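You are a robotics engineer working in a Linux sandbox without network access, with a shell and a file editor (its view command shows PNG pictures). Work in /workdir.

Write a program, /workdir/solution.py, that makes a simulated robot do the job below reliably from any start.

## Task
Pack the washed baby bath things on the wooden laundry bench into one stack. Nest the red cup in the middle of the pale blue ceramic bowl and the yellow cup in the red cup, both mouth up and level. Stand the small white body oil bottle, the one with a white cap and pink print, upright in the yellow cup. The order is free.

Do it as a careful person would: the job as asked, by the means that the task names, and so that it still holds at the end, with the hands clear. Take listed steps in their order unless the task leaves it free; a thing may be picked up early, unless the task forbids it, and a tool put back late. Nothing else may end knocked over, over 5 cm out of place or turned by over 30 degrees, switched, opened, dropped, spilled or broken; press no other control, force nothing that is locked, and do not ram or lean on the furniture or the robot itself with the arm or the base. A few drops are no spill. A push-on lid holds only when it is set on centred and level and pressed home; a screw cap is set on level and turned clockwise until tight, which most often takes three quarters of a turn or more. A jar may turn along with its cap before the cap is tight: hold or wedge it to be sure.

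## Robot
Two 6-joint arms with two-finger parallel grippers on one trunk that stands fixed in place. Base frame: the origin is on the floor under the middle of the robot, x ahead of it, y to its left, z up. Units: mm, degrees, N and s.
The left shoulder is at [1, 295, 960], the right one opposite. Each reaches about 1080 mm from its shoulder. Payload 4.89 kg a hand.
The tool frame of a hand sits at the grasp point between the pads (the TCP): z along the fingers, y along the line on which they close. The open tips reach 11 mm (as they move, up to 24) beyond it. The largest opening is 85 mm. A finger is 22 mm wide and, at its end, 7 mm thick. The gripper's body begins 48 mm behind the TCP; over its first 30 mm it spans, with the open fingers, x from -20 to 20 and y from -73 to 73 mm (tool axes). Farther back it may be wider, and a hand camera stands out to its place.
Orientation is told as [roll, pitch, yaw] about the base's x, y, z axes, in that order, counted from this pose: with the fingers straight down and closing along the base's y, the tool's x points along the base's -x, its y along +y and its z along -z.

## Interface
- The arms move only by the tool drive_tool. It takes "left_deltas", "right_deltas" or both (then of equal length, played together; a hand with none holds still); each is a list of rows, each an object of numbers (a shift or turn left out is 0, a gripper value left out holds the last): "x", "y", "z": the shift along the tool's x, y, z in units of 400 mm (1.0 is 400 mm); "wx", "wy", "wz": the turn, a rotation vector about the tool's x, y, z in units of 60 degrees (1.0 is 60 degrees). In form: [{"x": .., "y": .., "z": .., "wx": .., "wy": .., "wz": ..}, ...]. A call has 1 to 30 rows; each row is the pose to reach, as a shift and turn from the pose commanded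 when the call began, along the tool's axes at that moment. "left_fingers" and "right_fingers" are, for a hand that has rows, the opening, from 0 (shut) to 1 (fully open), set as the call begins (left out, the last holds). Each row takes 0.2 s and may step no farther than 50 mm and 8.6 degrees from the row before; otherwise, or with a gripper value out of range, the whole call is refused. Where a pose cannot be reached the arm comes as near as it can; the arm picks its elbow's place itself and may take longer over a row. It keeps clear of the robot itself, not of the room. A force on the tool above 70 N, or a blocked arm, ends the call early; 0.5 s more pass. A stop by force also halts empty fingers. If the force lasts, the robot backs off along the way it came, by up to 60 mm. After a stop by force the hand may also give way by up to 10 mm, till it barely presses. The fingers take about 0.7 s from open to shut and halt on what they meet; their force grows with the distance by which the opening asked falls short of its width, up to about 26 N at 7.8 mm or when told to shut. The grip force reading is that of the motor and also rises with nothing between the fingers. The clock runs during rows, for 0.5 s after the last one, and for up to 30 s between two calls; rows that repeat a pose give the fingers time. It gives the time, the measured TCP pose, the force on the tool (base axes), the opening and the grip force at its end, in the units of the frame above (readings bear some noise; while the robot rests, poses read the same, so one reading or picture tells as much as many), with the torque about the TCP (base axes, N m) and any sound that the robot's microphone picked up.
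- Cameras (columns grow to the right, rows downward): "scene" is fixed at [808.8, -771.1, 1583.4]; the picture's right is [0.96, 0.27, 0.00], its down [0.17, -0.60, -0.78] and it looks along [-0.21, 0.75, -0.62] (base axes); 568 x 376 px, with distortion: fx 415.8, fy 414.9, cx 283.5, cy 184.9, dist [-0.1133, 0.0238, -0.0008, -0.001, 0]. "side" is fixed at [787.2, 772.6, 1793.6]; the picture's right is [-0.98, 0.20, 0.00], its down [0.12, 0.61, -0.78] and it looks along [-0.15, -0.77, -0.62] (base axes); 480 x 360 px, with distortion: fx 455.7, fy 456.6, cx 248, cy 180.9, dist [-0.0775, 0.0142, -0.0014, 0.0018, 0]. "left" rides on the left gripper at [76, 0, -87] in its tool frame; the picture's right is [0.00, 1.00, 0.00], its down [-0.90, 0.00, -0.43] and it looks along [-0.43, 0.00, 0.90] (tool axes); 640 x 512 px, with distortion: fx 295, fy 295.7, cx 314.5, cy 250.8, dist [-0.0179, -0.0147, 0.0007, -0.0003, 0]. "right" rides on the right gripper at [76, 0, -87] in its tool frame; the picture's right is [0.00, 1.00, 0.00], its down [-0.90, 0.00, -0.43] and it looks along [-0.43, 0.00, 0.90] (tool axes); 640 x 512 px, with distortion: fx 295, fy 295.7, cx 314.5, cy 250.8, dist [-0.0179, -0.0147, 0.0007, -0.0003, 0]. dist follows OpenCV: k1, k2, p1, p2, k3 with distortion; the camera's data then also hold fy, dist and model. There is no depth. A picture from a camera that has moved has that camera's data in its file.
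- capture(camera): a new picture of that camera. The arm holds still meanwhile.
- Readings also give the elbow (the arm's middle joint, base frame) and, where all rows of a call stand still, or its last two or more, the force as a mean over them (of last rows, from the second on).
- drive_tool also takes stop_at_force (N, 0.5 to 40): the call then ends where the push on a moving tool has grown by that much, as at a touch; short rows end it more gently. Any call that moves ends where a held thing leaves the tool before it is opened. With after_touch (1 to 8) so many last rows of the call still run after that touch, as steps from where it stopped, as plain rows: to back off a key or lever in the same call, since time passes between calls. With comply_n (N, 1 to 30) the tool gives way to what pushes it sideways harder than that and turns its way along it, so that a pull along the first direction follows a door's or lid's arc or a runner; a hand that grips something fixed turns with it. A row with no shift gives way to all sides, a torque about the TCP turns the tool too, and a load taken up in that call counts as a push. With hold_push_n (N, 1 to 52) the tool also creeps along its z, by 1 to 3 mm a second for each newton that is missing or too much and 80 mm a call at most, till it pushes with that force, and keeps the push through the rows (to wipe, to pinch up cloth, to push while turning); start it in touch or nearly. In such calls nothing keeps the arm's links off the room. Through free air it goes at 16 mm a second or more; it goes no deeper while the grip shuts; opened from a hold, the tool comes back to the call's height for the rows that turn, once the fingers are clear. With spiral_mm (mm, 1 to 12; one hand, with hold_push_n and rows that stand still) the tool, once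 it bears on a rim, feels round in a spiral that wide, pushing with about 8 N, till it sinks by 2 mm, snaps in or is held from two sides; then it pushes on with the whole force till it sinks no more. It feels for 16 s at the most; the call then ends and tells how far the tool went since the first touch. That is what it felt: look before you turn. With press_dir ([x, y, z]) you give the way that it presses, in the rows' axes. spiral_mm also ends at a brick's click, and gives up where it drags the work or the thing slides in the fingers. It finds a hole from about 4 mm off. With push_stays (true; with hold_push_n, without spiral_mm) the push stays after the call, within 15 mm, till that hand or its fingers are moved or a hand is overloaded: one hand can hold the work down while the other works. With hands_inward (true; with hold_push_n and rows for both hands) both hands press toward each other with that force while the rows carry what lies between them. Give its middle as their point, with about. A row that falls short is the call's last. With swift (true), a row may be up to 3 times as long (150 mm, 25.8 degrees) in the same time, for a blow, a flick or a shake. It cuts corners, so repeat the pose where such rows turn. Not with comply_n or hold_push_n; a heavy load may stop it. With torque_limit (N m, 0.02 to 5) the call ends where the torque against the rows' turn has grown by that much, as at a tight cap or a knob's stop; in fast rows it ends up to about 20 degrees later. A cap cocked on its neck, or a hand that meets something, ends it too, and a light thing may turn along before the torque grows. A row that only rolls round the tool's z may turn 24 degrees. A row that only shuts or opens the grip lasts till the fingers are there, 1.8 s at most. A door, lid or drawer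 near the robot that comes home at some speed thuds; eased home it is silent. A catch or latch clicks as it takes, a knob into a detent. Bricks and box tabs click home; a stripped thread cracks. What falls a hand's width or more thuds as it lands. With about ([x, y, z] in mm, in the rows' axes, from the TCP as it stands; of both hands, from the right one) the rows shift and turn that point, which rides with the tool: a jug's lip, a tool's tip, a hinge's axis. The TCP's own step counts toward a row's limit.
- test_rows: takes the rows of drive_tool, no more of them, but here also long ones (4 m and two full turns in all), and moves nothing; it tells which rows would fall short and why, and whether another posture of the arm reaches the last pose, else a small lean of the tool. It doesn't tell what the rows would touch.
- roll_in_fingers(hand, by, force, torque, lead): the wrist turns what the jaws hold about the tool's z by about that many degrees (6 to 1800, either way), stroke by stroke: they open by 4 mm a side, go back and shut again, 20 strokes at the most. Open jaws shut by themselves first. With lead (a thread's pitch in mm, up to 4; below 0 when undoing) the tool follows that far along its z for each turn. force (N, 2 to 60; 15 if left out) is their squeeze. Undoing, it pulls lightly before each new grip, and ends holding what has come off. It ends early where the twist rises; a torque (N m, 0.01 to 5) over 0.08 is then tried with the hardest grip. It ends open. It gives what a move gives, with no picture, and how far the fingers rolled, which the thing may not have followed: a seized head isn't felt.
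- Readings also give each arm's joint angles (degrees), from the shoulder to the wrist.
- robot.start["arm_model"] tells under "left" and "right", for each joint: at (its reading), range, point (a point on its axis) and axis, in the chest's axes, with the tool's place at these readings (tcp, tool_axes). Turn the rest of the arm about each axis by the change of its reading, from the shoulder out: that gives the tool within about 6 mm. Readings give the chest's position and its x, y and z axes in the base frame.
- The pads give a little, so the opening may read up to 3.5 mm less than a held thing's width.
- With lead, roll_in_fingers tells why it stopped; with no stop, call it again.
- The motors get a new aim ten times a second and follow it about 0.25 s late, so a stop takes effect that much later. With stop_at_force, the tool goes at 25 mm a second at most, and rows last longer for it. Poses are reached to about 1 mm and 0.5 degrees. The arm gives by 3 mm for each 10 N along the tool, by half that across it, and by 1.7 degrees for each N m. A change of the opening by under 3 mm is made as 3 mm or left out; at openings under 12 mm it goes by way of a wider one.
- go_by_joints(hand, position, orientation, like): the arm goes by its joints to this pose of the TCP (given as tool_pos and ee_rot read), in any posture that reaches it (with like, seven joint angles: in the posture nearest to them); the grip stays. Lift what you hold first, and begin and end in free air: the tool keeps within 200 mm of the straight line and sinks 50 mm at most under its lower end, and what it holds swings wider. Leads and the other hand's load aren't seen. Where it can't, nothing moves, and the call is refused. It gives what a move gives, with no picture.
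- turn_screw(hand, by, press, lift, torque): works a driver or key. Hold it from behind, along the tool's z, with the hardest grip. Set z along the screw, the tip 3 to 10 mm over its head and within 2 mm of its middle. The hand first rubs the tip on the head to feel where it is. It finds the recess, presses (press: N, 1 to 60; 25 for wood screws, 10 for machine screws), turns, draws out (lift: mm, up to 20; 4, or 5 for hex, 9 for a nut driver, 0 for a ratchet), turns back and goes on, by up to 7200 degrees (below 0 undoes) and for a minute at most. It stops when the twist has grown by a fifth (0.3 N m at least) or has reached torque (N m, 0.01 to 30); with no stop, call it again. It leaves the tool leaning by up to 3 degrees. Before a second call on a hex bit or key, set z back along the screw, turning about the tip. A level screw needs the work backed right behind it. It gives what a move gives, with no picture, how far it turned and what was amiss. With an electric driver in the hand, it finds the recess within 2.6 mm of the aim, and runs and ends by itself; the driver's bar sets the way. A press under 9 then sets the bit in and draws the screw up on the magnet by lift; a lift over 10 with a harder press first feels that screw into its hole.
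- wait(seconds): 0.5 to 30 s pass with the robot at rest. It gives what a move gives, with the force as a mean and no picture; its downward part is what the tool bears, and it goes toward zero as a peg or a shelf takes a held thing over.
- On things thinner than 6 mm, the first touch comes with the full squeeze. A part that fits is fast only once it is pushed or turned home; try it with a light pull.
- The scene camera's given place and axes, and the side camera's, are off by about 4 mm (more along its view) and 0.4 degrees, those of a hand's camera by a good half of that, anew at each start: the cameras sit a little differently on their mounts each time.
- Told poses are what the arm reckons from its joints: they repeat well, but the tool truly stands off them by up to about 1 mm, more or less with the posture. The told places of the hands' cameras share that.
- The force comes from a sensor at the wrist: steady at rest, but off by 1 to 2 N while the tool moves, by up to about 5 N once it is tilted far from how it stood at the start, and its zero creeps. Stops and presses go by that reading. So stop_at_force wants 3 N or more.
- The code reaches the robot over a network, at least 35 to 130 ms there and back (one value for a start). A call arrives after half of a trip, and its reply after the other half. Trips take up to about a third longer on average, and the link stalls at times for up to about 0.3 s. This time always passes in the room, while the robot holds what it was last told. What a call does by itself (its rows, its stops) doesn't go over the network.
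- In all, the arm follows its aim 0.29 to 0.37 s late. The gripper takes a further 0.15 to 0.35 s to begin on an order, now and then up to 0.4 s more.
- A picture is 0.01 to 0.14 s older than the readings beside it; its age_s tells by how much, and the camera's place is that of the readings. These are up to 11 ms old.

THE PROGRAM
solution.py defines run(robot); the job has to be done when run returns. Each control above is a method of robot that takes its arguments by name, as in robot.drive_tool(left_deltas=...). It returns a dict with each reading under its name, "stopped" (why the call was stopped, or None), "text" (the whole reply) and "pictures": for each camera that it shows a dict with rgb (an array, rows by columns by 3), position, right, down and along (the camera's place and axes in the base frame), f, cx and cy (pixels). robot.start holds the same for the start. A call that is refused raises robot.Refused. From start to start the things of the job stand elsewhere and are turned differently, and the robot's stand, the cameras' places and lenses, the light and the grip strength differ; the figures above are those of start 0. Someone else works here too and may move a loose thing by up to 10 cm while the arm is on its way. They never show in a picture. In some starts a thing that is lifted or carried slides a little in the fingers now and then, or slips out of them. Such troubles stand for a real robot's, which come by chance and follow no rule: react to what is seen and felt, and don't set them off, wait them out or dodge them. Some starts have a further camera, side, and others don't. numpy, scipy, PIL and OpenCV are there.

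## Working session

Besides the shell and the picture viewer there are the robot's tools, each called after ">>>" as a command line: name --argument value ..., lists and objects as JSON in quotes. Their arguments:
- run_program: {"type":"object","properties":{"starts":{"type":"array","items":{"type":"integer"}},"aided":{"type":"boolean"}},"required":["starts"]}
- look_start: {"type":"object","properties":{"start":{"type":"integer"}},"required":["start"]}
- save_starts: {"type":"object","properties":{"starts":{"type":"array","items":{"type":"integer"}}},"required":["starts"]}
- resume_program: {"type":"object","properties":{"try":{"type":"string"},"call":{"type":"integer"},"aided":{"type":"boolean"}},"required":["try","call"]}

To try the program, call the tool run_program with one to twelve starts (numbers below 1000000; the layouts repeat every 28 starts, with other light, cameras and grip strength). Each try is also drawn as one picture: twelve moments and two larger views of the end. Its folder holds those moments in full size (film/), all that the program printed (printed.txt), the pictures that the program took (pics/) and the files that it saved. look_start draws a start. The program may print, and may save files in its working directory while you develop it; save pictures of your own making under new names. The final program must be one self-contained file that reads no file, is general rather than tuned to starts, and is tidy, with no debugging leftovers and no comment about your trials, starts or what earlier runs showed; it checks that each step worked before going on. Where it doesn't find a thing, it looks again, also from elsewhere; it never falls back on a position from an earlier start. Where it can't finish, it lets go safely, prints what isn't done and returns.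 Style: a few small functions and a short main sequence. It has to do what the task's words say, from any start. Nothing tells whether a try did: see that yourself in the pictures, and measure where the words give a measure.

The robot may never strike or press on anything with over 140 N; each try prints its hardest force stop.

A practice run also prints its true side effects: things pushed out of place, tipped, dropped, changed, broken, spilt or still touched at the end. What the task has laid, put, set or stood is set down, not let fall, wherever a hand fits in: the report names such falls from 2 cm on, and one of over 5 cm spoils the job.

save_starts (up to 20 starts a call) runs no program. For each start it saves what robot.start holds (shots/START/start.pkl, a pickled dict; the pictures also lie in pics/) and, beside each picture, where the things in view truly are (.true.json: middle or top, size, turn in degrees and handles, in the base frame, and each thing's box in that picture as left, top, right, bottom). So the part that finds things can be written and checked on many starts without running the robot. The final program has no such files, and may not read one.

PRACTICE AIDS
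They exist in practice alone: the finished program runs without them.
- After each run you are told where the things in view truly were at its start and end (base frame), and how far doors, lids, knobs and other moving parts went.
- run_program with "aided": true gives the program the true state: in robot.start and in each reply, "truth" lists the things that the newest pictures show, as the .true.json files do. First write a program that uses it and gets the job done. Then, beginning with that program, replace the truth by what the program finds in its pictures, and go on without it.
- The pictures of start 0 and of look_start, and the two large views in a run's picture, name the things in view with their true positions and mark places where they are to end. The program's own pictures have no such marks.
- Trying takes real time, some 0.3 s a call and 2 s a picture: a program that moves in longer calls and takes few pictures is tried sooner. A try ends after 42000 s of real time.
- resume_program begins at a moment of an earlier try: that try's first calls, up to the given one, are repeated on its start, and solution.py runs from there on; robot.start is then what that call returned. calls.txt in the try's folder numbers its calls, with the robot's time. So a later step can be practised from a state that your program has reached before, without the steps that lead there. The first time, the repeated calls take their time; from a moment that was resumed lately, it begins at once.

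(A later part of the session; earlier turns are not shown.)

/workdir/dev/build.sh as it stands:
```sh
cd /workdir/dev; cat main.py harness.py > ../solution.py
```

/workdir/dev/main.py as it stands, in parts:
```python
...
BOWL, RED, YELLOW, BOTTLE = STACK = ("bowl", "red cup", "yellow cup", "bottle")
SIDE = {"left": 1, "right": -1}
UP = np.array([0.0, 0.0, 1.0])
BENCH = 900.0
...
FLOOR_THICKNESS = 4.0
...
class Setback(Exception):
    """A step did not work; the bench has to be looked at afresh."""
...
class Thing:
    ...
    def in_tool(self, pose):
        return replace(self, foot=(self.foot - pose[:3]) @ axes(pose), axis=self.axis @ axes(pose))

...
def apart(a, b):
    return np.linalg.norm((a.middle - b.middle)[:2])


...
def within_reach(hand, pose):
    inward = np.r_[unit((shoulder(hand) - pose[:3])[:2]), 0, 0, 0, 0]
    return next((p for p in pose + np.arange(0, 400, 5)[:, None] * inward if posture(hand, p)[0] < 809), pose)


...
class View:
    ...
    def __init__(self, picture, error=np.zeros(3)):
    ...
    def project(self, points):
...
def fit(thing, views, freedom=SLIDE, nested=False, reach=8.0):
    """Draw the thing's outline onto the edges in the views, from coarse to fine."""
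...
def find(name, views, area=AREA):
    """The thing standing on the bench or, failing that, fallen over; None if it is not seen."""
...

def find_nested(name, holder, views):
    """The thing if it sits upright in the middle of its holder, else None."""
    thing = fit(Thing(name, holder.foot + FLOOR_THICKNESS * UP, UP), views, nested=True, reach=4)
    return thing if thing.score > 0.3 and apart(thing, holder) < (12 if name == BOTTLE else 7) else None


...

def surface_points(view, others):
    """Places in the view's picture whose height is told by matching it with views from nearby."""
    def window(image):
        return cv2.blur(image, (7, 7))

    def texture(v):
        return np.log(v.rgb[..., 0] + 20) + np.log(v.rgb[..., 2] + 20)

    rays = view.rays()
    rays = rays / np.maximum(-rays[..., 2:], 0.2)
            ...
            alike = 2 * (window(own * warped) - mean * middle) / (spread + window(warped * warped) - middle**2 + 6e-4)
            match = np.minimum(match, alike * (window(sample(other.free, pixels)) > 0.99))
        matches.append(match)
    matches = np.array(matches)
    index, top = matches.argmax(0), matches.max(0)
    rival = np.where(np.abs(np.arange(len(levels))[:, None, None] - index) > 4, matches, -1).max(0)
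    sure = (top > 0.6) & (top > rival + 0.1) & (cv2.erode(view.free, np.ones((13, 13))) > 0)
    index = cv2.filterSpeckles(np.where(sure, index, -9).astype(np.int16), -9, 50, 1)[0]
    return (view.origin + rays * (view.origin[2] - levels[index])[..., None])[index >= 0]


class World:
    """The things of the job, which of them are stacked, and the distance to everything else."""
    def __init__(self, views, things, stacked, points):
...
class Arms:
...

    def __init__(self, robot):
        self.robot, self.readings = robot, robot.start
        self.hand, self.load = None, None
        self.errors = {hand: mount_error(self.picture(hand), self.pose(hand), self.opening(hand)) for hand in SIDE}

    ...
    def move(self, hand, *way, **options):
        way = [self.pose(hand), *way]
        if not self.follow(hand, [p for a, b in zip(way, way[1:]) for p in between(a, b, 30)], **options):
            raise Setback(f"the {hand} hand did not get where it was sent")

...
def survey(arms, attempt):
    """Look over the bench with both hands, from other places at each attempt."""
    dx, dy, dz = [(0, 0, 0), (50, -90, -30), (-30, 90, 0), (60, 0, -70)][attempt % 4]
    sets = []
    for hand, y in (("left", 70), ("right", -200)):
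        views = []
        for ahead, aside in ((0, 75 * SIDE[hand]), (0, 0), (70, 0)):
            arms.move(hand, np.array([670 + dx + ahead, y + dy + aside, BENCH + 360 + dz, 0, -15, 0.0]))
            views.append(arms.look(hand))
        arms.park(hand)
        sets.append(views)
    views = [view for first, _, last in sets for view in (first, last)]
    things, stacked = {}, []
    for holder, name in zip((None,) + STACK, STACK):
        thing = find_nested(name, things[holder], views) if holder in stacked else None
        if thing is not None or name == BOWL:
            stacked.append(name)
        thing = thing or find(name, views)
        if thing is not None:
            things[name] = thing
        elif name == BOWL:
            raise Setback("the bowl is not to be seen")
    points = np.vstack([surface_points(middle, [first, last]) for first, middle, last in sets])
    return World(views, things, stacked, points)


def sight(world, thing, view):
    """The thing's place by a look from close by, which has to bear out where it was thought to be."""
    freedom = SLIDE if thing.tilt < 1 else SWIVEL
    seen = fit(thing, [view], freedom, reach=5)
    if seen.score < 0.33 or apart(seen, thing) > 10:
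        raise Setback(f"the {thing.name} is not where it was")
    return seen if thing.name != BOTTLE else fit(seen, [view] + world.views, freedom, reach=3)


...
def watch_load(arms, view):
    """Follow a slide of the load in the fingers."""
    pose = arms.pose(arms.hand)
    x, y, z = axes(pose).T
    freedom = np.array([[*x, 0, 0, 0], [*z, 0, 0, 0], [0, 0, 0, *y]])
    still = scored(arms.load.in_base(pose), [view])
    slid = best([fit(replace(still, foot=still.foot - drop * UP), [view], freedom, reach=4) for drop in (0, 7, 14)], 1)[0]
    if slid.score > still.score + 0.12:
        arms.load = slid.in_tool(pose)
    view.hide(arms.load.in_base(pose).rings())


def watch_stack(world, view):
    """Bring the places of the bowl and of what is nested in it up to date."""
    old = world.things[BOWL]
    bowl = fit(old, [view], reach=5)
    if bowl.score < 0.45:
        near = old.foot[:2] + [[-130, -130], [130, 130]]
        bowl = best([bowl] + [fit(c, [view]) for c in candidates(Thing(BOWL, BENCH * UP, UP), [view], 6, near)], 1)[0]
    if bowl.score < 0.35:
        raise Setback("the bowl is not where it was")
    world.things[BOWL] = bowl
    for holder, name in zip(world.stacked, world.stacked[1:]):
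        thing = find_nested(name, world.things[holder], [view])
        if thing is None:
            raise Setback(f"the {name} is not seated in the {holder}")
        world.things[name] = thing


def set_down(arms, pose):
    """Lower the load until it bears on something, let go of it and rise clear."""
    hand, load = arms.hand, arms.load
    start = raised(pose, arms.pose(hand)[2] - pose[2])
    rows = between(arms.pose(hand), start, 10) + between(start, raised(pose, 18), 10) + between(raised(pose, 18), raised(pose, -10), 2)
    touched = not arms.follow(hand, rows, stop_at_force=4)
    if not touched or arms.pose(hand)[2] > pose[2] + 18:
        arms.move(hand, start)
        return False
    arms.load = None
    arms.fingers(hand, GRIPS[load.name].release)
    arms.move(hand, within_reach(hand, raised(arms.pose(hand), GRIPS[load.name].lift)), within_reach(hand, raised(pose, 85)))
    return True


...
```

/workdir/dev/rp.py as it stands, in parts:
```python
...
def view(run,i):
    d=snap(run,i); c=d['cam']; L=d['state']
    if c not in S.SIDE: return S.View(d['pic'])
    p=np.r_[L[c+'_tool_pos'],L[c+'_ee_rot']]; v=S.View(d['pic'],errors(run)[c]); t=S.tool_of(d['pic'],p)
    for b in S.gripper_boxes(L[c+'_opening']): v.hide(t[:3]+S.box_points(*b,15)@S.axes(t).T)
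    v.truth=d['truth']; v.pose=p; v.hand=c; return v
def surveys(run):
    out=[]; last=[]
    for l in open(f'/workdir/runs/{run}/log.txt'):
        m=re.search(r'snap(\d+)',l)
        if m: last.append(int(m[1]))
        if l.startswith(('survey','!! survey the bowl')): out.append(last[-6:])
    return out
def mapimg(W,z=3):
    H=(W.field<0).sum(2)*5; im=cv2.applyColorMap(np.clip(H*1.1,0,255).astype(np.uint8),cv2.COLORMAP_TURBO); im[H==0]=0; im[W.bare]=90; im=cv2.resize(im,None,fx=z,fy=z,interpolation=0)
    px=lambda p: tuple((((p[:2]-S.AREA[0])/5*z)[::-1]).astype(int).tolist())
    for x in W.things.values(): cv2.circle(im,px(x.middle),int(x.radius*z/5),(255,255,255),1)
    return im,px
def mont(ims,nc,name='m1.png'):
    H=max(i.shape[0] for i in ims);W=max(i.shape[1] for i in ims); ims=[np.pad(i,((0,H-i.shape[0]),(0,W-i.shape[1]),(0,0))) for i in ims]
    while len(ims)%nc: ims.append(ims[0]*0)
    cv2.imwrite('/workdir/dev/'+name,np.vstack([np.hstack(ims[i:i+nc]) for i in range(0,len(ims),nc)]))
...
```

View /workdir/dev/m1.png

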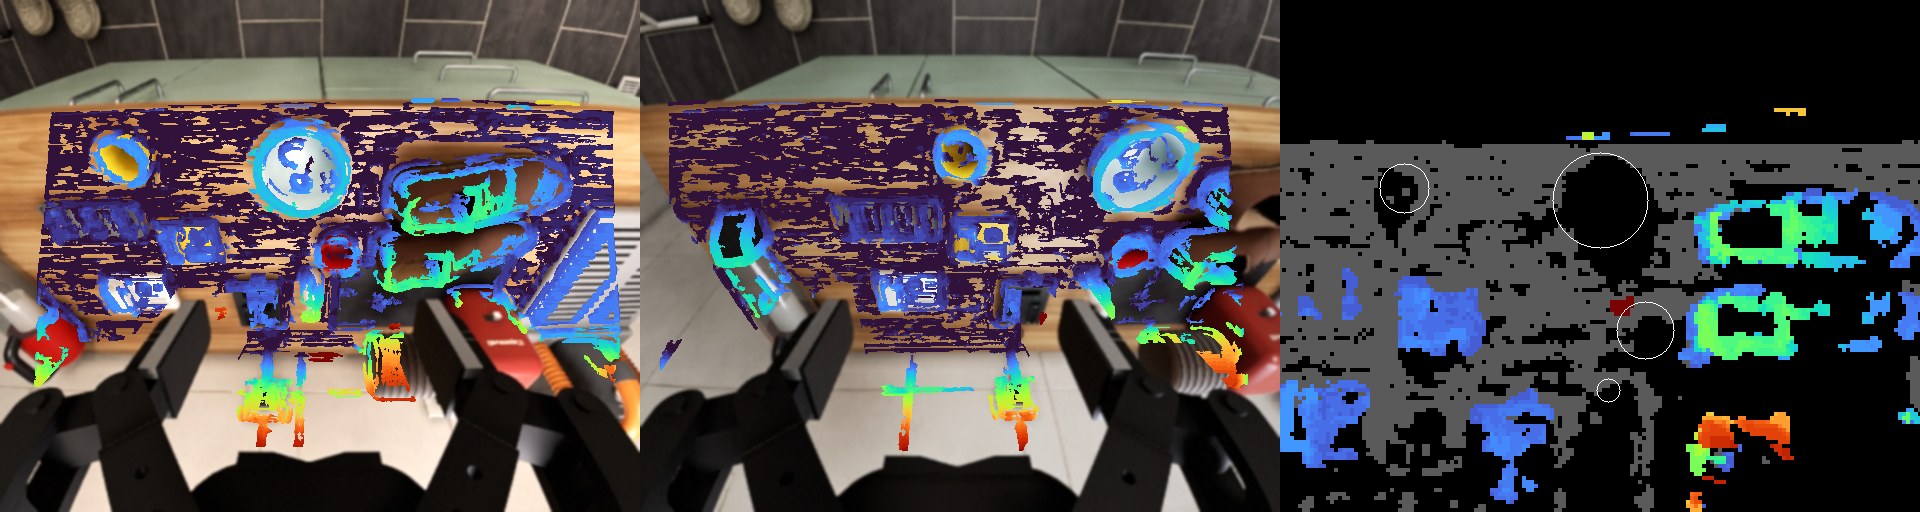

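```bash
cd /workdir/dev; python - <<'E'
s=open('main.py').read()
def rep(a,b):
    global s
    assert s.count(a)==1,(s.count(a),a); s=s.replace(a,b)
rep('''def surface_points(view, others):
    """Places in the view's picture whose height is told by matching it with views from nearby."""''','''def surface(view, others):
    """The place that each pixel shows, by matching with views from nearby; NaN where that is unsure."""''')
rep('''    return (view.origin + rays * (view.origin[2] - levels[index])[..., None])[index >= 0]
''','''    return view.origin + rays * np.where(index >= 0, view.origin[2] - levels[index], np.nan)[..., None]


def confirmed(places, view, seen):
    """The places, less those through which another view sees something lower."""
    points = places[np.isfinite(places[..., 2])]
    column, row = view.project(points).round().astype(int).T
    heights = np.pad(seen[..., 2], 1, constant_values=np.nan)
    lower = [heights[np.clip(row + 1 + i, 0, heights.shape[0] - 1), np.clip(column + 1 + j, 0, heights.shape[1] - 1)] < points[:, 2] - 25
             for i, j in product((-4, 0, 4), repeat=2)]
    return points[np.sum(lower, 0) < 5]
''')
rep('''def find_nested(name, holder, views):
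    """The thing if it sits upright in the middle of its holder, else None."""
    thing = fit(Thing(name, holder.foot + FLOOR_THICKNESS * UP, UP), views, nested=True, reach=4)
    return thing if thing.score > 0.3 and apart(thing, holder) < (12 if name == BOTTLE else 7) else None
''','''def find_stack(bowl, views, names=STACK):
    """The bowl and the things that sit upright in the middle of it, from the bottom up."""
    stack = [bowl]
    for name in names[1:]:
        thing = fit(Thing(name, stack[-1].foot + FLOOR_THICKNESS * UP, UP), views, nested=True, reach=4)
        if thing.score < 0.15 or apart(thing, stack[-1]) > (14 if name == BOTTLE else 7):
            break
        stack.append(thing)
    while len(stack) > 1 and stack[-1].score < 0.35:
        stack.pop()
    return stack
''')
rep('''        for ahead, aside in ((0, 75 * SIDE[hand]), (0, 0), (70, 0)):
            arms.move(hand, np.array([670 + dx + ahead, y + dy + aside, BENCH + 360 + dz, 0, -15, 0.0]))''','''        for ahead, aside in ((-30, 70), (0, 0), (65, 30)):
            pose = np.array([675 + dx + ahead, y + dy + aside * SIDE[hand], BENCH + 360 + dz, 0, -15, 0.0])
            arms.move(hand, within_reach(hand, pose))''')
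rep('[(0, 0, 0), (50, -90, -30), (-30, 90, 0), (60, 0, -70)]','[(0, 0, 0), (0, -60, -20), (-30, 70, 0), (50, 0, -70)]')
rep(s[s.index("    things, stacked = {}, []\n"):s.index("def sight(")],'''    bowl = find(BOWL, views)
    if bowl is None:
        raise Setback("the bowl is not to be seen")
    stack = find_stack(bowl, views)
    things = stack + [find(name, views) for name in STACK[len(stack):]]
    (left, by_left), (right, by_right) = [(middle, surface(middle, [first, last])) for first, middle, last in sets]
    points = np.vstack([confirmed(by_left, right, by_right), confirmed(by_right, left, by_left)])
    return World(views, {thing.name: thing for thing in things if thing}, list(STACK[:len(stack)]), points)


''')
rep(s[s.index("    world.things[BOWL] = bowl\n"):s.index("def set_down(")],'''    stack = find_stack(bowl, [view], world.stacked)
    world.things.update({thing.name: thing for thing in stack})
    if len(stack) < len(world.stacked):
        raise Setback(f"the {STACK[len(stack)]} is not seated in the {stack[-1].name}")


''')
rep("def __init__(self, robot):\n        self.robot, self.readings = robot, robot.start","def __init__(self, robot):\n        self.robot, self.readings = robot, robot.start")
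rep('''    if slid.score > still.score + 0.12:
        arms.load = slid.in_tool(pose)
''','''    arms.load = (slid if slid.score > still.score + 0.12 else still).in_tool(pose)
''')
open('main.py','w').write(s)
E
cat > t8.py <<'E'
from rp import *
ims=[]
for a in sys.argv[1:]:
    run,j=(a+':0').split(':')[:2]; ids=surveys(run)[int(j)]; V=[view(run,i) for i in ids]; vs=[V[i] for i in(0,2,3,5)]
    things={n:t for n in S.STACK for t in [S.find(n,vs)] if t}; X=[S.surface(V[k+1],[V[k],V[k+2]]) for k in(0,3)]
    W=S.World(vs,things,['bowl'],np.vstack([S.confirmed(X[0],V[4],X[1]),S.confirmed(X[1],V[1],X[0])])); ims.append(mapimg(W,3)[0][:,60:700])
mont(ims,3)
E
sh build.sh; python -c "import main"
```

```text
(no output)
```

>>> run_program --starts '[100,101,102,103,104,105,106,107]' --aided true

```text
start 100: the program ran to its end; ended at 220 s after 103 calls; force stops 0; side effects: none; picture: runs/009_start100/film.png
truly, at the start (base frame, mm): stacking cup middle [885.0, -1.0, 923.0], turned 96.0 degrees; rinse bowl middle [714.0, -43.0, 930.0], turned 143.0 degrees; stacking cup middle [683.0, -276.0, 923.0], turned -161.0 degrees; travel bottle middle [868.0, 75.0, 952.0], turned -19.0 degrees; yellow cup top [683.0, -276.0, 904.0], turned -161.0 degrees; alkaline battery middle [810.0, -305.0, 911.0], turned -90.0 degrees; rechargeable battery middle [810.0, -360.0, 911.0], turned -90.0 degrees; battery tray middle [810.0, -360.0, 906.0], turned -90.0 degrees; battery tester button middle [836.0, -182.0, 921.0], slid to -0.0 (shut 0.0, open 3.0)
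truly, at the end (base frame, mm): stacking cup middle [712.0, -44.0, 927.0], turned 56.0 degrees; rinse bowl middle [714.0, -43.0, 930.0], turned 143.0 degrees; stacking cup middle [712.0, -45.0, 931.0], turned -140.0 degrees; travel bottle middle [709.0, -45.0, 964.0], turned -84.0 degrees; yellow cup top [712.0, -45.0, 912.0], turned -140.0 degrees
truly, parts that move: battery tester button slides from 0 (shut) to 3 (open) mm: -0 at the start, -0 to -0 on the way, -0 at the end; polishing brush turns from 0 (shut) to 360 (open) degrees: -0 at the start, -0 to -0 on the way, -0 at the end; shoe polisher switch slides from 0 (shut) to 12 (open) mm: 0 at the start, 0 to 0 on the way, 0 at the end; battery charger switch slides from 0 (shut) to 12 (open) mm: 0 at the start, 0 to 0 on the way, 0 at the end; tester slot spring slides from 0 (shut) to 4 (open) mm: -0 at the start, -0 to -0 on the way, -0 at the end; detector test button slides from 0 (shut) to 3 (open) mm: -0 at the start, -0 to -0 on the way, -0 at the end; detector battery lid turns from 0 (shut) to 105 (open) degrees: -0 at the start, -0 to -0 on the way, -0 at the end; charger left slot spring slides from 0 (shut) to 4 (open) mm: -0 at the start, -0 to -0 on the way, -0 at the end
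Looking again: the bottle is not where it was.
The stack is complete.

start 101: the program ran to its end; ended at 155 s after 76 calls; force stops 0; side effects: none; picture: runs/009_start101/film.png
truly, at the start (base frame, mm): stacking cup middle [863.0, 160.0, 923.0], turned 0.0 degrees; rinse bowl middle [694.0, 102.0, 930.0], turned -39.0 degrees; stacking cup middle [682.0, -59.0, 923.0], turned -101.0 degrees; travel bottle middle [1000.0, 109.0, 952.0], turned 57.0 degrees; yellow cup top [682.0, -59.0, 904.0], turned -101.0 degrees; leather shoe middle [744.0, 372.0, 949.0], turned 2.0 degrees
truly, at the end (base frame, mm): stacking cup middle [695.0, 100.0, 927.0], turned 46.0 degrees; rinse bowl middle [694.0, 101.0, 930.0], turned -38.0 degrees; stacking cup middle [695.0, 100.0, 931.0], turned -88.0 degrees; travel bottle middle [693.0, 99.0, 964.0], turned 62.0 degrees; yellow cup top [695.0, 100.0, 912.0], turned -88.0 degrees; leather shoe middle [744.0, 372.0, 949.0], turned 2.0 degrees
truly, parts that move: battery tester button slides from 0 (shut) to 3 (open) mm: -0 at the start, -0 to -0 on the way, -0 at the end; tester slot spring slides from 0 (shut) to 4 (open) mm: -0 at the start, -0 to -0 on the way, -0 at the end; battery charger switch slides from 0 (shut) to 12 (open) mm: 0 at the start, 0 to 0 on the way, 0 at the end; polishing brush turns from 0 (shut) to 360 (open) degrees: -0 at the start, -0 to -0 on the way, -0 at the end; charger left slot spring slides from 0 (shut) to 4 (open) mm: -0 at the start, -0 to -0 on the way, -0 at the end; charger right slot spring slides from 0 (shut) to 4 (open) mm: -0 at the start, -0 to -0 on the way, -0 at the end; detector test button slides from 0 (shut) to 3 (open) mm: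 -0 at the start, -0 to -0 on the way, -0 at the end; detector battery lid turns from 0 (shut) to 105 (open) degrees: -0 at the start, -0 to -0 on the way, -0 at the end
The stack is complete.

start 102: the program ran to its end; ended at 177 s after 83 calls; force stops 0; side effects: none; picture: runs/009_start102/film.png
truly, at the start (base frame, mm): stacking cup middle [913.0, 160.0, 923.0], turned 0.0 degrees; rinse bowl middle [736.0, 109.0, 930.0], turned 25.0 degrees; stacking cup middle [715.0, -230.0, 923.0], turned 164.0 degrees; travel bottle middle [878.0, 13.0, 952.0], turned 37.0 degrees; yellow cup top [715.0, -230.0, 904.0], turned 164.0 degrees; alkaline battery middle [860.0, -205.0, 911.0], turned -90.0 degrees; rechargeable battery middle [860.0, -260.0, 911.0], turned -90.0 degrees; travel bottle cap middle [878.0, 13.0, 999.0], turned 37.0 degrees; battery tray middle [860.0, -260.0, 906.0], turned -90.0 degrees; rechargeable battery middle [860.0, -315.0, 911.0], turned -90.0 degrees
truly, at the end (base frame, mm): stacking cup middle [738.0, 111.0, 927.0], turned 46.0 degrees; rinse bowl middle [736.0, 111.0, 930.0], turned 26.0 degrees; stacking cup middle [738.0, 111.0, 931.0], turned -166.0 degrees; travel bottle middle [739.0, 113.0, 964.0], turned 42.0 degrees; yellow cup top [738.0, 111.0, 912.0], turned -166.0 degrees
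truly, parts that move: battery tester button slides from 0 (shut) to 3 (open) mm: -0 at the start, -0 to -0 on the way, -0 at the end; polishing brush turns from 0 (shut) to 360 (open) degrees: -0 at the start, -0 to -0 on the way, -0 at the end; battery charger switch slides from 0 (shut) to 12 (open) mm: 0 at the start, 0 to 0 on the way, 0 at the end; tester slot spring slides from 0 (shut) to 4 (open) mm: -0 at the start, -0 to -0 on the way, -0 at the end; detector test button slides from 0 (shut) to 3 (open) mm: -0 at the start, -0 to -0 on the way, -0 at the end; detector battery lid turns from 0 (shut) to 105 (open) degrees: -0 at the start, -0 to -0 on the way, -0 at the end; shoe polisher switch slides from 0 (shut) to 12 (open) mm: 0 at the start, 0 to 0 on the way, 0 at the end; charger left slot spring slides from 0 (shut) to 4 (open) mm: -0 at the start, -0 to -0 on the way, -0 at the end
The stack is complete.

start 103: the program ran to its end; ended at 156 s after 76 calls; force stops 0; side effects: none; picture: runs/009_start103/film.png
truly, at the start (base frame, mm): stacking cup middle [863.0, 110.0, 923.0], turned 0.0 degrees; rinse bowl middle [737.0, -11.0, 930.0], turned -71.0 degrees; stacking cup middle [678.0, -313.0, 923.0], turned 59.0 degrees; travel bottle middle [952.0, 38.0, 952.0], turned 31.0 degrees; yellow cup top [678.0, -313.0, 904.0], turned 59.0 degrees; alkaline battery middle [810.0, -255.0, 911.0], turned -90.0 degrees; rechargeable battery middle [810.0, -310.0, 911.0], turned -90.0 degrees; battery tray middle [810.0, -310.0, 906.0], turned -90.0 degrees; battery tester button middle [836.0, -132.0, 921.0], slid to -0.0 (shut 0.0, open 3.0); rechargeable battery middle [810.0, -365.0, 911.0], turned -90.0 degrees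; battery tester middle [852.0, -150.0, 915.0], turned -90.0 degrees
truly, at the end (base frame, mm): stacking cup middle [735.0, -10.0, 927.0], turned -44.0 degrees; rinse bowl middle [735.0, -9.0, 930.0], turned -71.0 degrees; stacking cup middle [735.0, -10.0, 931.0], turned 75.0 degrees; travel bottle middle [739.0, -7.0, 964.0], turned 7.0 degrees; yellow cup top [735.0, -10.0, 912.0], turned 75.0 degrees; leather shoe middle [744.0, 322.0, 949.0], turned 2.0 degrees
truly, parts that move: battery tester button slides from 0 (shut) to 3 (open) mm: -0 at the start, -0 to -0 on the way, -0 at the end; polishing brush turns from 0 (shut) to 360 (open) degrees: -0 at the start, -0 to -0 on the way, -0 at the end; battery charger switch slides from 0 (shut) to 12 (open) mm: 0 at the start, 0 to 0 on the way, 0 at the end; shoe polisher switch slides from 0 (shut) to 12 (open) mm: 0 at the start, 0 to 0 on the way, 0 at the end; tester slot spring slides from 0 (shut) to 4 (open) mm: -0 at the start, -0 to -0 on the way, -0 at the end; detector test button slides from 0 (shut) to 3 (open) mm: -0 at the start, -0 to -0 on the way, -0 at the end; detector battery lid turns from 0 (shut) to 105 (open) degrees: -0 at the start, -0 to -0 on the way, -0 at the end; charger left slot spring slides from 0 (shut) to 4 (open) mm: -0 at the start, -0 to -0 on the way, -0 at the end
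The stack is complete.

start 104: the program ran to its end; ended at 206 s after 99 calls; force stops 0; side effects: none; picture: runs/009_start104/film.png
truly, at the start (base frame, mm): stacking cup middle [913.0, 110.0, 923.0], turned 0.0 degrees; rinse bowl middle [764.0, 2.0, 930.0], turned 50.0 degrees; stacking cup middle [707.0, -251.0, 923.0], turned -1.0 degrees; travel bottle middle [916.0, -34.0, 952.0], turned -74.0 degrees; yellow cup top [707.0, -251.0, 904.0], turned -1.0 degrees
truly, at the end (base frame, mm): stacking cup middle [763.0, 3.0, 927.0], turned -45.0 degrees; rinse bowl middle [763.0, 2.0, 930.0], turned 50.0 degrees; stacking cup middle [763.0, 3.0, 931.0], turned 30.0 degrees; travel bottle middle [764.0, 4.0, 964.0], turned -79.0 degrees; yellow cup top [763.0, 3.0, 912.0], turned 30.0 degrees
truly, parts that move: battery tester button slides from 0 (shut) to 3 (open) mm: -0 at the start, -0 to -0 on the way, -0 at the end; polishing brush turns from 0 (shut) to 360 (open) degrees: -0 at the start, -0 to -0 on the way, -0 at the end; tester slot spring slides from 0 (shut) to 4 (open) mm: -0 at the start, -0 to -0 on the way, -0 at the end; detector test button slides from 0 (shut) to 3 (open) mm: -0 at the start, -0 to -0 on the way, -0 at the end; detector battery lid turns from 0 (shut) to 105 (open) degrees: -0 at the start, -0 to -0 on the way, -0 at the end; battery charger switch slides from 0 (shut) to 12 (open) mm: 0 at the start, 0 to 0 on the way, 0 at the end; shoe polisher switch slides from 0 (shut) to 12 (open) mm: 0 at the start, 0 to 0 on the way, 0 at the end; charger left slot spring slides from 0 (shut) to 4 (open) mm: -0 at the start, -0 to -0 on the way, -0 at the end
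Looking again: the red cup is not where it was.
The stack is complete.

start 105: the program ran to its end; ended at 260 s after 118 calls; force stops 0; side effects: none; picture: runs/009_start105/film.png
truly, at the start (base frame, mm): stacking cup middle [883.0, 6.0, 923.0], turned 56.0 degrees; rinse bowl middle [703.0, -85.0, 930.0], turned 169.0 degrees; stacking cup middle [701.0, -253.0, 923.0], turned -12.0 degrees; travel bottle middle [794.0, 102.0, 952.0], turned 171.0 degrees; yellow cup top [701.0, -253.0, 904.0], turned -12.0 degrees
truly, at the end (base frame, mm): stacking cup middle [705.0, -83.0, 927.0], turned 76.0 degrees; rinse bowl middle [704.0, -84.0, 930.0], turned 169.0 degrees; stacking cup middle [705.0, -83.0, 931.0], turned 4.0 degrees; travel bottle middle [705.0, -82.0, 964.0], turned 131.0 degrees; yellow cup top [705.0, -83.0, 912.0], turned 4.0 degrees; leather shoe middle [744.0, 322.0, 949.0], turned 2.0 degrees
truly, parts that move: polishing brush turns from 0 (shut) to 360 (open) degrees: -0 at the start, -0 to -0 on the way, -0 at the end; battery tester button slides from 0 (shut) to 3 (open) mm: -0 at the start, -0 to -0 on the way, -0 at the end; tester slot spring slides from 0 (shut) to 4 (open) mm: -0 at the start, -0 to -0 on the way, -0 at the end; battery charger switch slides from 0 (shut) to 12 (open) mm: 0 at the start, 0 to 0 on the way, 0 at the end; charger left slot spring slides from 0 (shut) to 4 (open) mm: -0 at the start, -0 to -0 on the way, -0 at the end; shoe polisher switch slides from 0 (shut) to 12 (open) mm: 0 at the start, 0 to 0 on the way, 0 at the end; detector test button slides from 0 (shut) to 3 (open) mm: -0 at the start, -0 to -0 on the way, -0 at the end; detector battery lid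 turns from 0 (shut) to 105 (open) degrees: -0 at the start, -0 to -0 on the way, -0 at the end
Looking again: the red cup is not where it was.
solution.py:565: UserWarning: Gimbal lock detected. Setting third angle to zero since it is not possible to uniquely determine all angles.
  cost, turn = picking_turn(world, hand, thing, load, failed)
Looking again: no way to take the bottle.
The stack is complete.

start 106: the program ran to its end; ended at 210 s after 99 calls; force stops 0; side effects: none; picture: runs/009_start106/film.png
truly, at the start (base frame, mm): stacking cup middle [871.0, 39.0, 923.0], turned 96.0 degrees; rinse bowl middle [708.0, 32.0, 930.0], turned -40.0 degrees; stacking cup middle [663.0, -275.0, 923.0], turned -58.0 degrees; travel bottle middle [674.0, -120.0, 952.0], turned -25.0 degrees; yellow cup top [663.0, -275.0, 904.0], turned -58.0 degrees; travel bottle cap middle [674.0, -120.0, 999.0], turned -25.0 degrees; alkaline battery middle [810.0, -255.0, 911.0], turned -90.0 degrees; rechargeable battery middle [810.0, -310.0, 911.0], turned -90.0 degrees; battery tray middle [810.0, -310.0, 906.0], turned -90.0 degrees; rechargeable battery middle [810.0, -365.0, 911.0], turned -90.0 degrees; leather shoe middle [744.0, 322.0, 949.0], turned 2.0 degrees; tester slot spring middle [826.0, -180.0, 926.0], slid to -0.0 (shut 0.0, open 4.0)
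truly, at the end (base frame, mm): stacking cup middle [708.0, 33.0, 927.0], turned 99.0 degrees; rinse bowl middle [708.0, 33.0, 930.0], turned -40.0 degrees; stacking cup middle [708.0, 33.0, 931.0], turned -29.0 degrees; travel bottle middle [708.0, 34.0, 964.0], turned 5.0 degrees; yellow cup top [708.0, 33.0, 912.0], turned -29.0 degrees; leather shoe middle [744.0, 322.0, 949.0], turned 2.0 degrees
truly, parts that move: tester slot spring slides from 0 (shut) to 4 (open) mm: -0 at the start, -0 to -0 on the way, -0 at the end; polishing brush turns from 0 (shut) to 360 (open) degrees: -0 at the start, -0 to -0 on the way, -0 at the end; battery tester button slides from 0 (shut) to 3 (open) mm: -0 at the start, -0 to -0 on the way, -0 at the end; battery charger switch slides from 0 (shut) to 12 (open) mm: 0 at the start, 0 to 0 on the way, 0 at the end; shoe polisher switch slides from 0 (shut) to 12 (open) mm: 0 at the start, 0 to 0 on the way, 0 at the end; charger left slot spring slides from 0 (shut) to 4 (open) mm: -0 at the start, -0 to -0 on the way, -0 at the end; detector test button slides from 0 (shut) to 3 (open) mm: -0 at the start, -0 to -0 on the way, -0 at the end; detector battery lid turns from 0 (shut) to 105 (open) degrees: -0 at the start, -0 to -0 on the way, -0 at the end
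Looking again: the red cup is not where it was.
The stack is complete.

start 107: the program ran to its end; ended at 654 s after 308 calls; force stops 0; side effects: body oil is still touched; picture: runs/009_start107/film.png
truly, at the start (base frame, mm): stacking cup middle [886.0, -78.0, 923.0], turned 104.0 degrees; rinse bowl middle [690.0, -141.0, 930.0], turned -139.0 degrees; stacking cup middle [709.0, -361.0, 923.0], turned 17.0 degrees; travel bottle middle [886.0, -298.0, 952.0], turned 66.0 degrees; yellow cup top [709.0, -361.0, 904.0], turned 17.0 degrees; rechargeable battery middle [810.0, -360.0, 911.0], turned -90.0 degrees
truly, at the end (base frame, mm): stacking cup middle [690.0, -141.0, 927.0], turned 98.0 degrees; rinse bowl middle [690.0, -141.0, 930.0], turned -139.0 degrees; stacking cup middle [690.0, -141.0, 931.0], turned 15.0 degrees; travel bottle middle [747.0, -463.0, 1059.0], turned 30.0 degrees; yellow cup top [690.0, -141.0, 912.0], turned 15.0 degrees; travel bottle cap middle [758.0, -466.0, 1105.0], turned 30.0 degrees; rechargeable battery middle [810.0, -415.0, 911.0], turned -90.0 degrees; rechargeable battery middle [810.0, -360.0, 911.0], turned -90.0 degrees; battery tray middle [810.0, -360.0, 906.0], turned -90.0 degrees; alkaline battery middle [810.0, -305.0, 911.0], turned -90.0 degrees; detector battery lid middle [977.0, -375.0, 935.0], turned to -0.0 degrees (shut 0.0, open 105.0); tester slot spring middle [826.0, -230.0, 926.0], slid to -0.0 (shut 0.0, open 4.0); detector test button middle [965.0, -328.0, 923.0], slid to -0.0 (shut 0.0, open 3.0); hand vacuum middle [969.0, -590.0, 976.0], turned 5.0 degrees; carbon monoxide detector middle [982.0, -340.0, 916.0], turned -90.0 degrees; hand vacuum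 power button middle [1049.0, -583.0, 1052.0], slid to -0.0 (shut 0.0, open 2.0)
truly, parts that move: polishing brush turns from 0 (shut) to 360 (open) degrees: -0 at the start, -0 to -0 on the way, -0 at the end; shoe polisher switch slides from 0 (shut) to 12 (open) mm: 0 at the start, 0 to 0 on the way, 0 at the end; tester slot spring slides from 0 (shut) to 4 (open) mm: -0 at the start, -0 to -0 on the way, -0 at the end; battery tester button slides from 0 (shut) to 3 (open) mm: -0 at the start, -0 to -0 on the way, -0 at the end; detector test button slides from 0 (shut) to 3 (open) mm: -0 at the start, -0 to -0 on the way, -0 at the end; detector battery lid turns from 0 (shut) to 105 (open) degrees: -0 at the start, -0 to -0 on the way, -0 at the end; battery charger switch slides from 0 (shut) to 12 (open) mm: 0 at the start, 0 to 0 on the way, 0 at the end; charger left slot spring slides from 0 (shut) to 4 (open) mm: -0 at the start, -0 to -0 on the way, -0 at the end
Looking again: the yellow cup is not where it was.
Looking again: the bottle would not go into its place.
Looking again: the bottle would not go into its place.
Looking again: the bottle would not go into its place.
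Looking again: the bottle would not go into its place.
Looking again: the bottle would not go into its place.
Looking again: the bottle would not go into its place.
Looking again: the bottle would not go into its place.
Traceback (most recent call last):
  File "solution.py", line 885, in run
    try: _run(_Proxy(robot))
         ~~~~^^^^^^^^^^^^^^^
  File "solution.py", line 826, in run
    let_go(arms, world)
    ~~~~~~^^^^^^^^^^^^^
  File "solution.py", line 790, in let_go
    place(arms, world, min(spots, key=lambda spot: setting_yaw(world, arms.hand, arms.load, spot)[0]))
    ~~~~~^^^^^^^^^^^^^^^^^^^^^^^^^^^^^^^^^^^^^^^^^^^^^^^^^^^^^^^^^^^^^^^^^^^^^^^^^^^^^^^^^^^^^^^^^^^^^
  File "solution.py", line 869, in g
    try: o = f(*a, **k)
             ~^^^^^^^^^
  File "solution.py", line 783, in place
    raise Setback(f"the {name} would not go into its place")
<run_path>.Setback: the bottle would not go into its place
```

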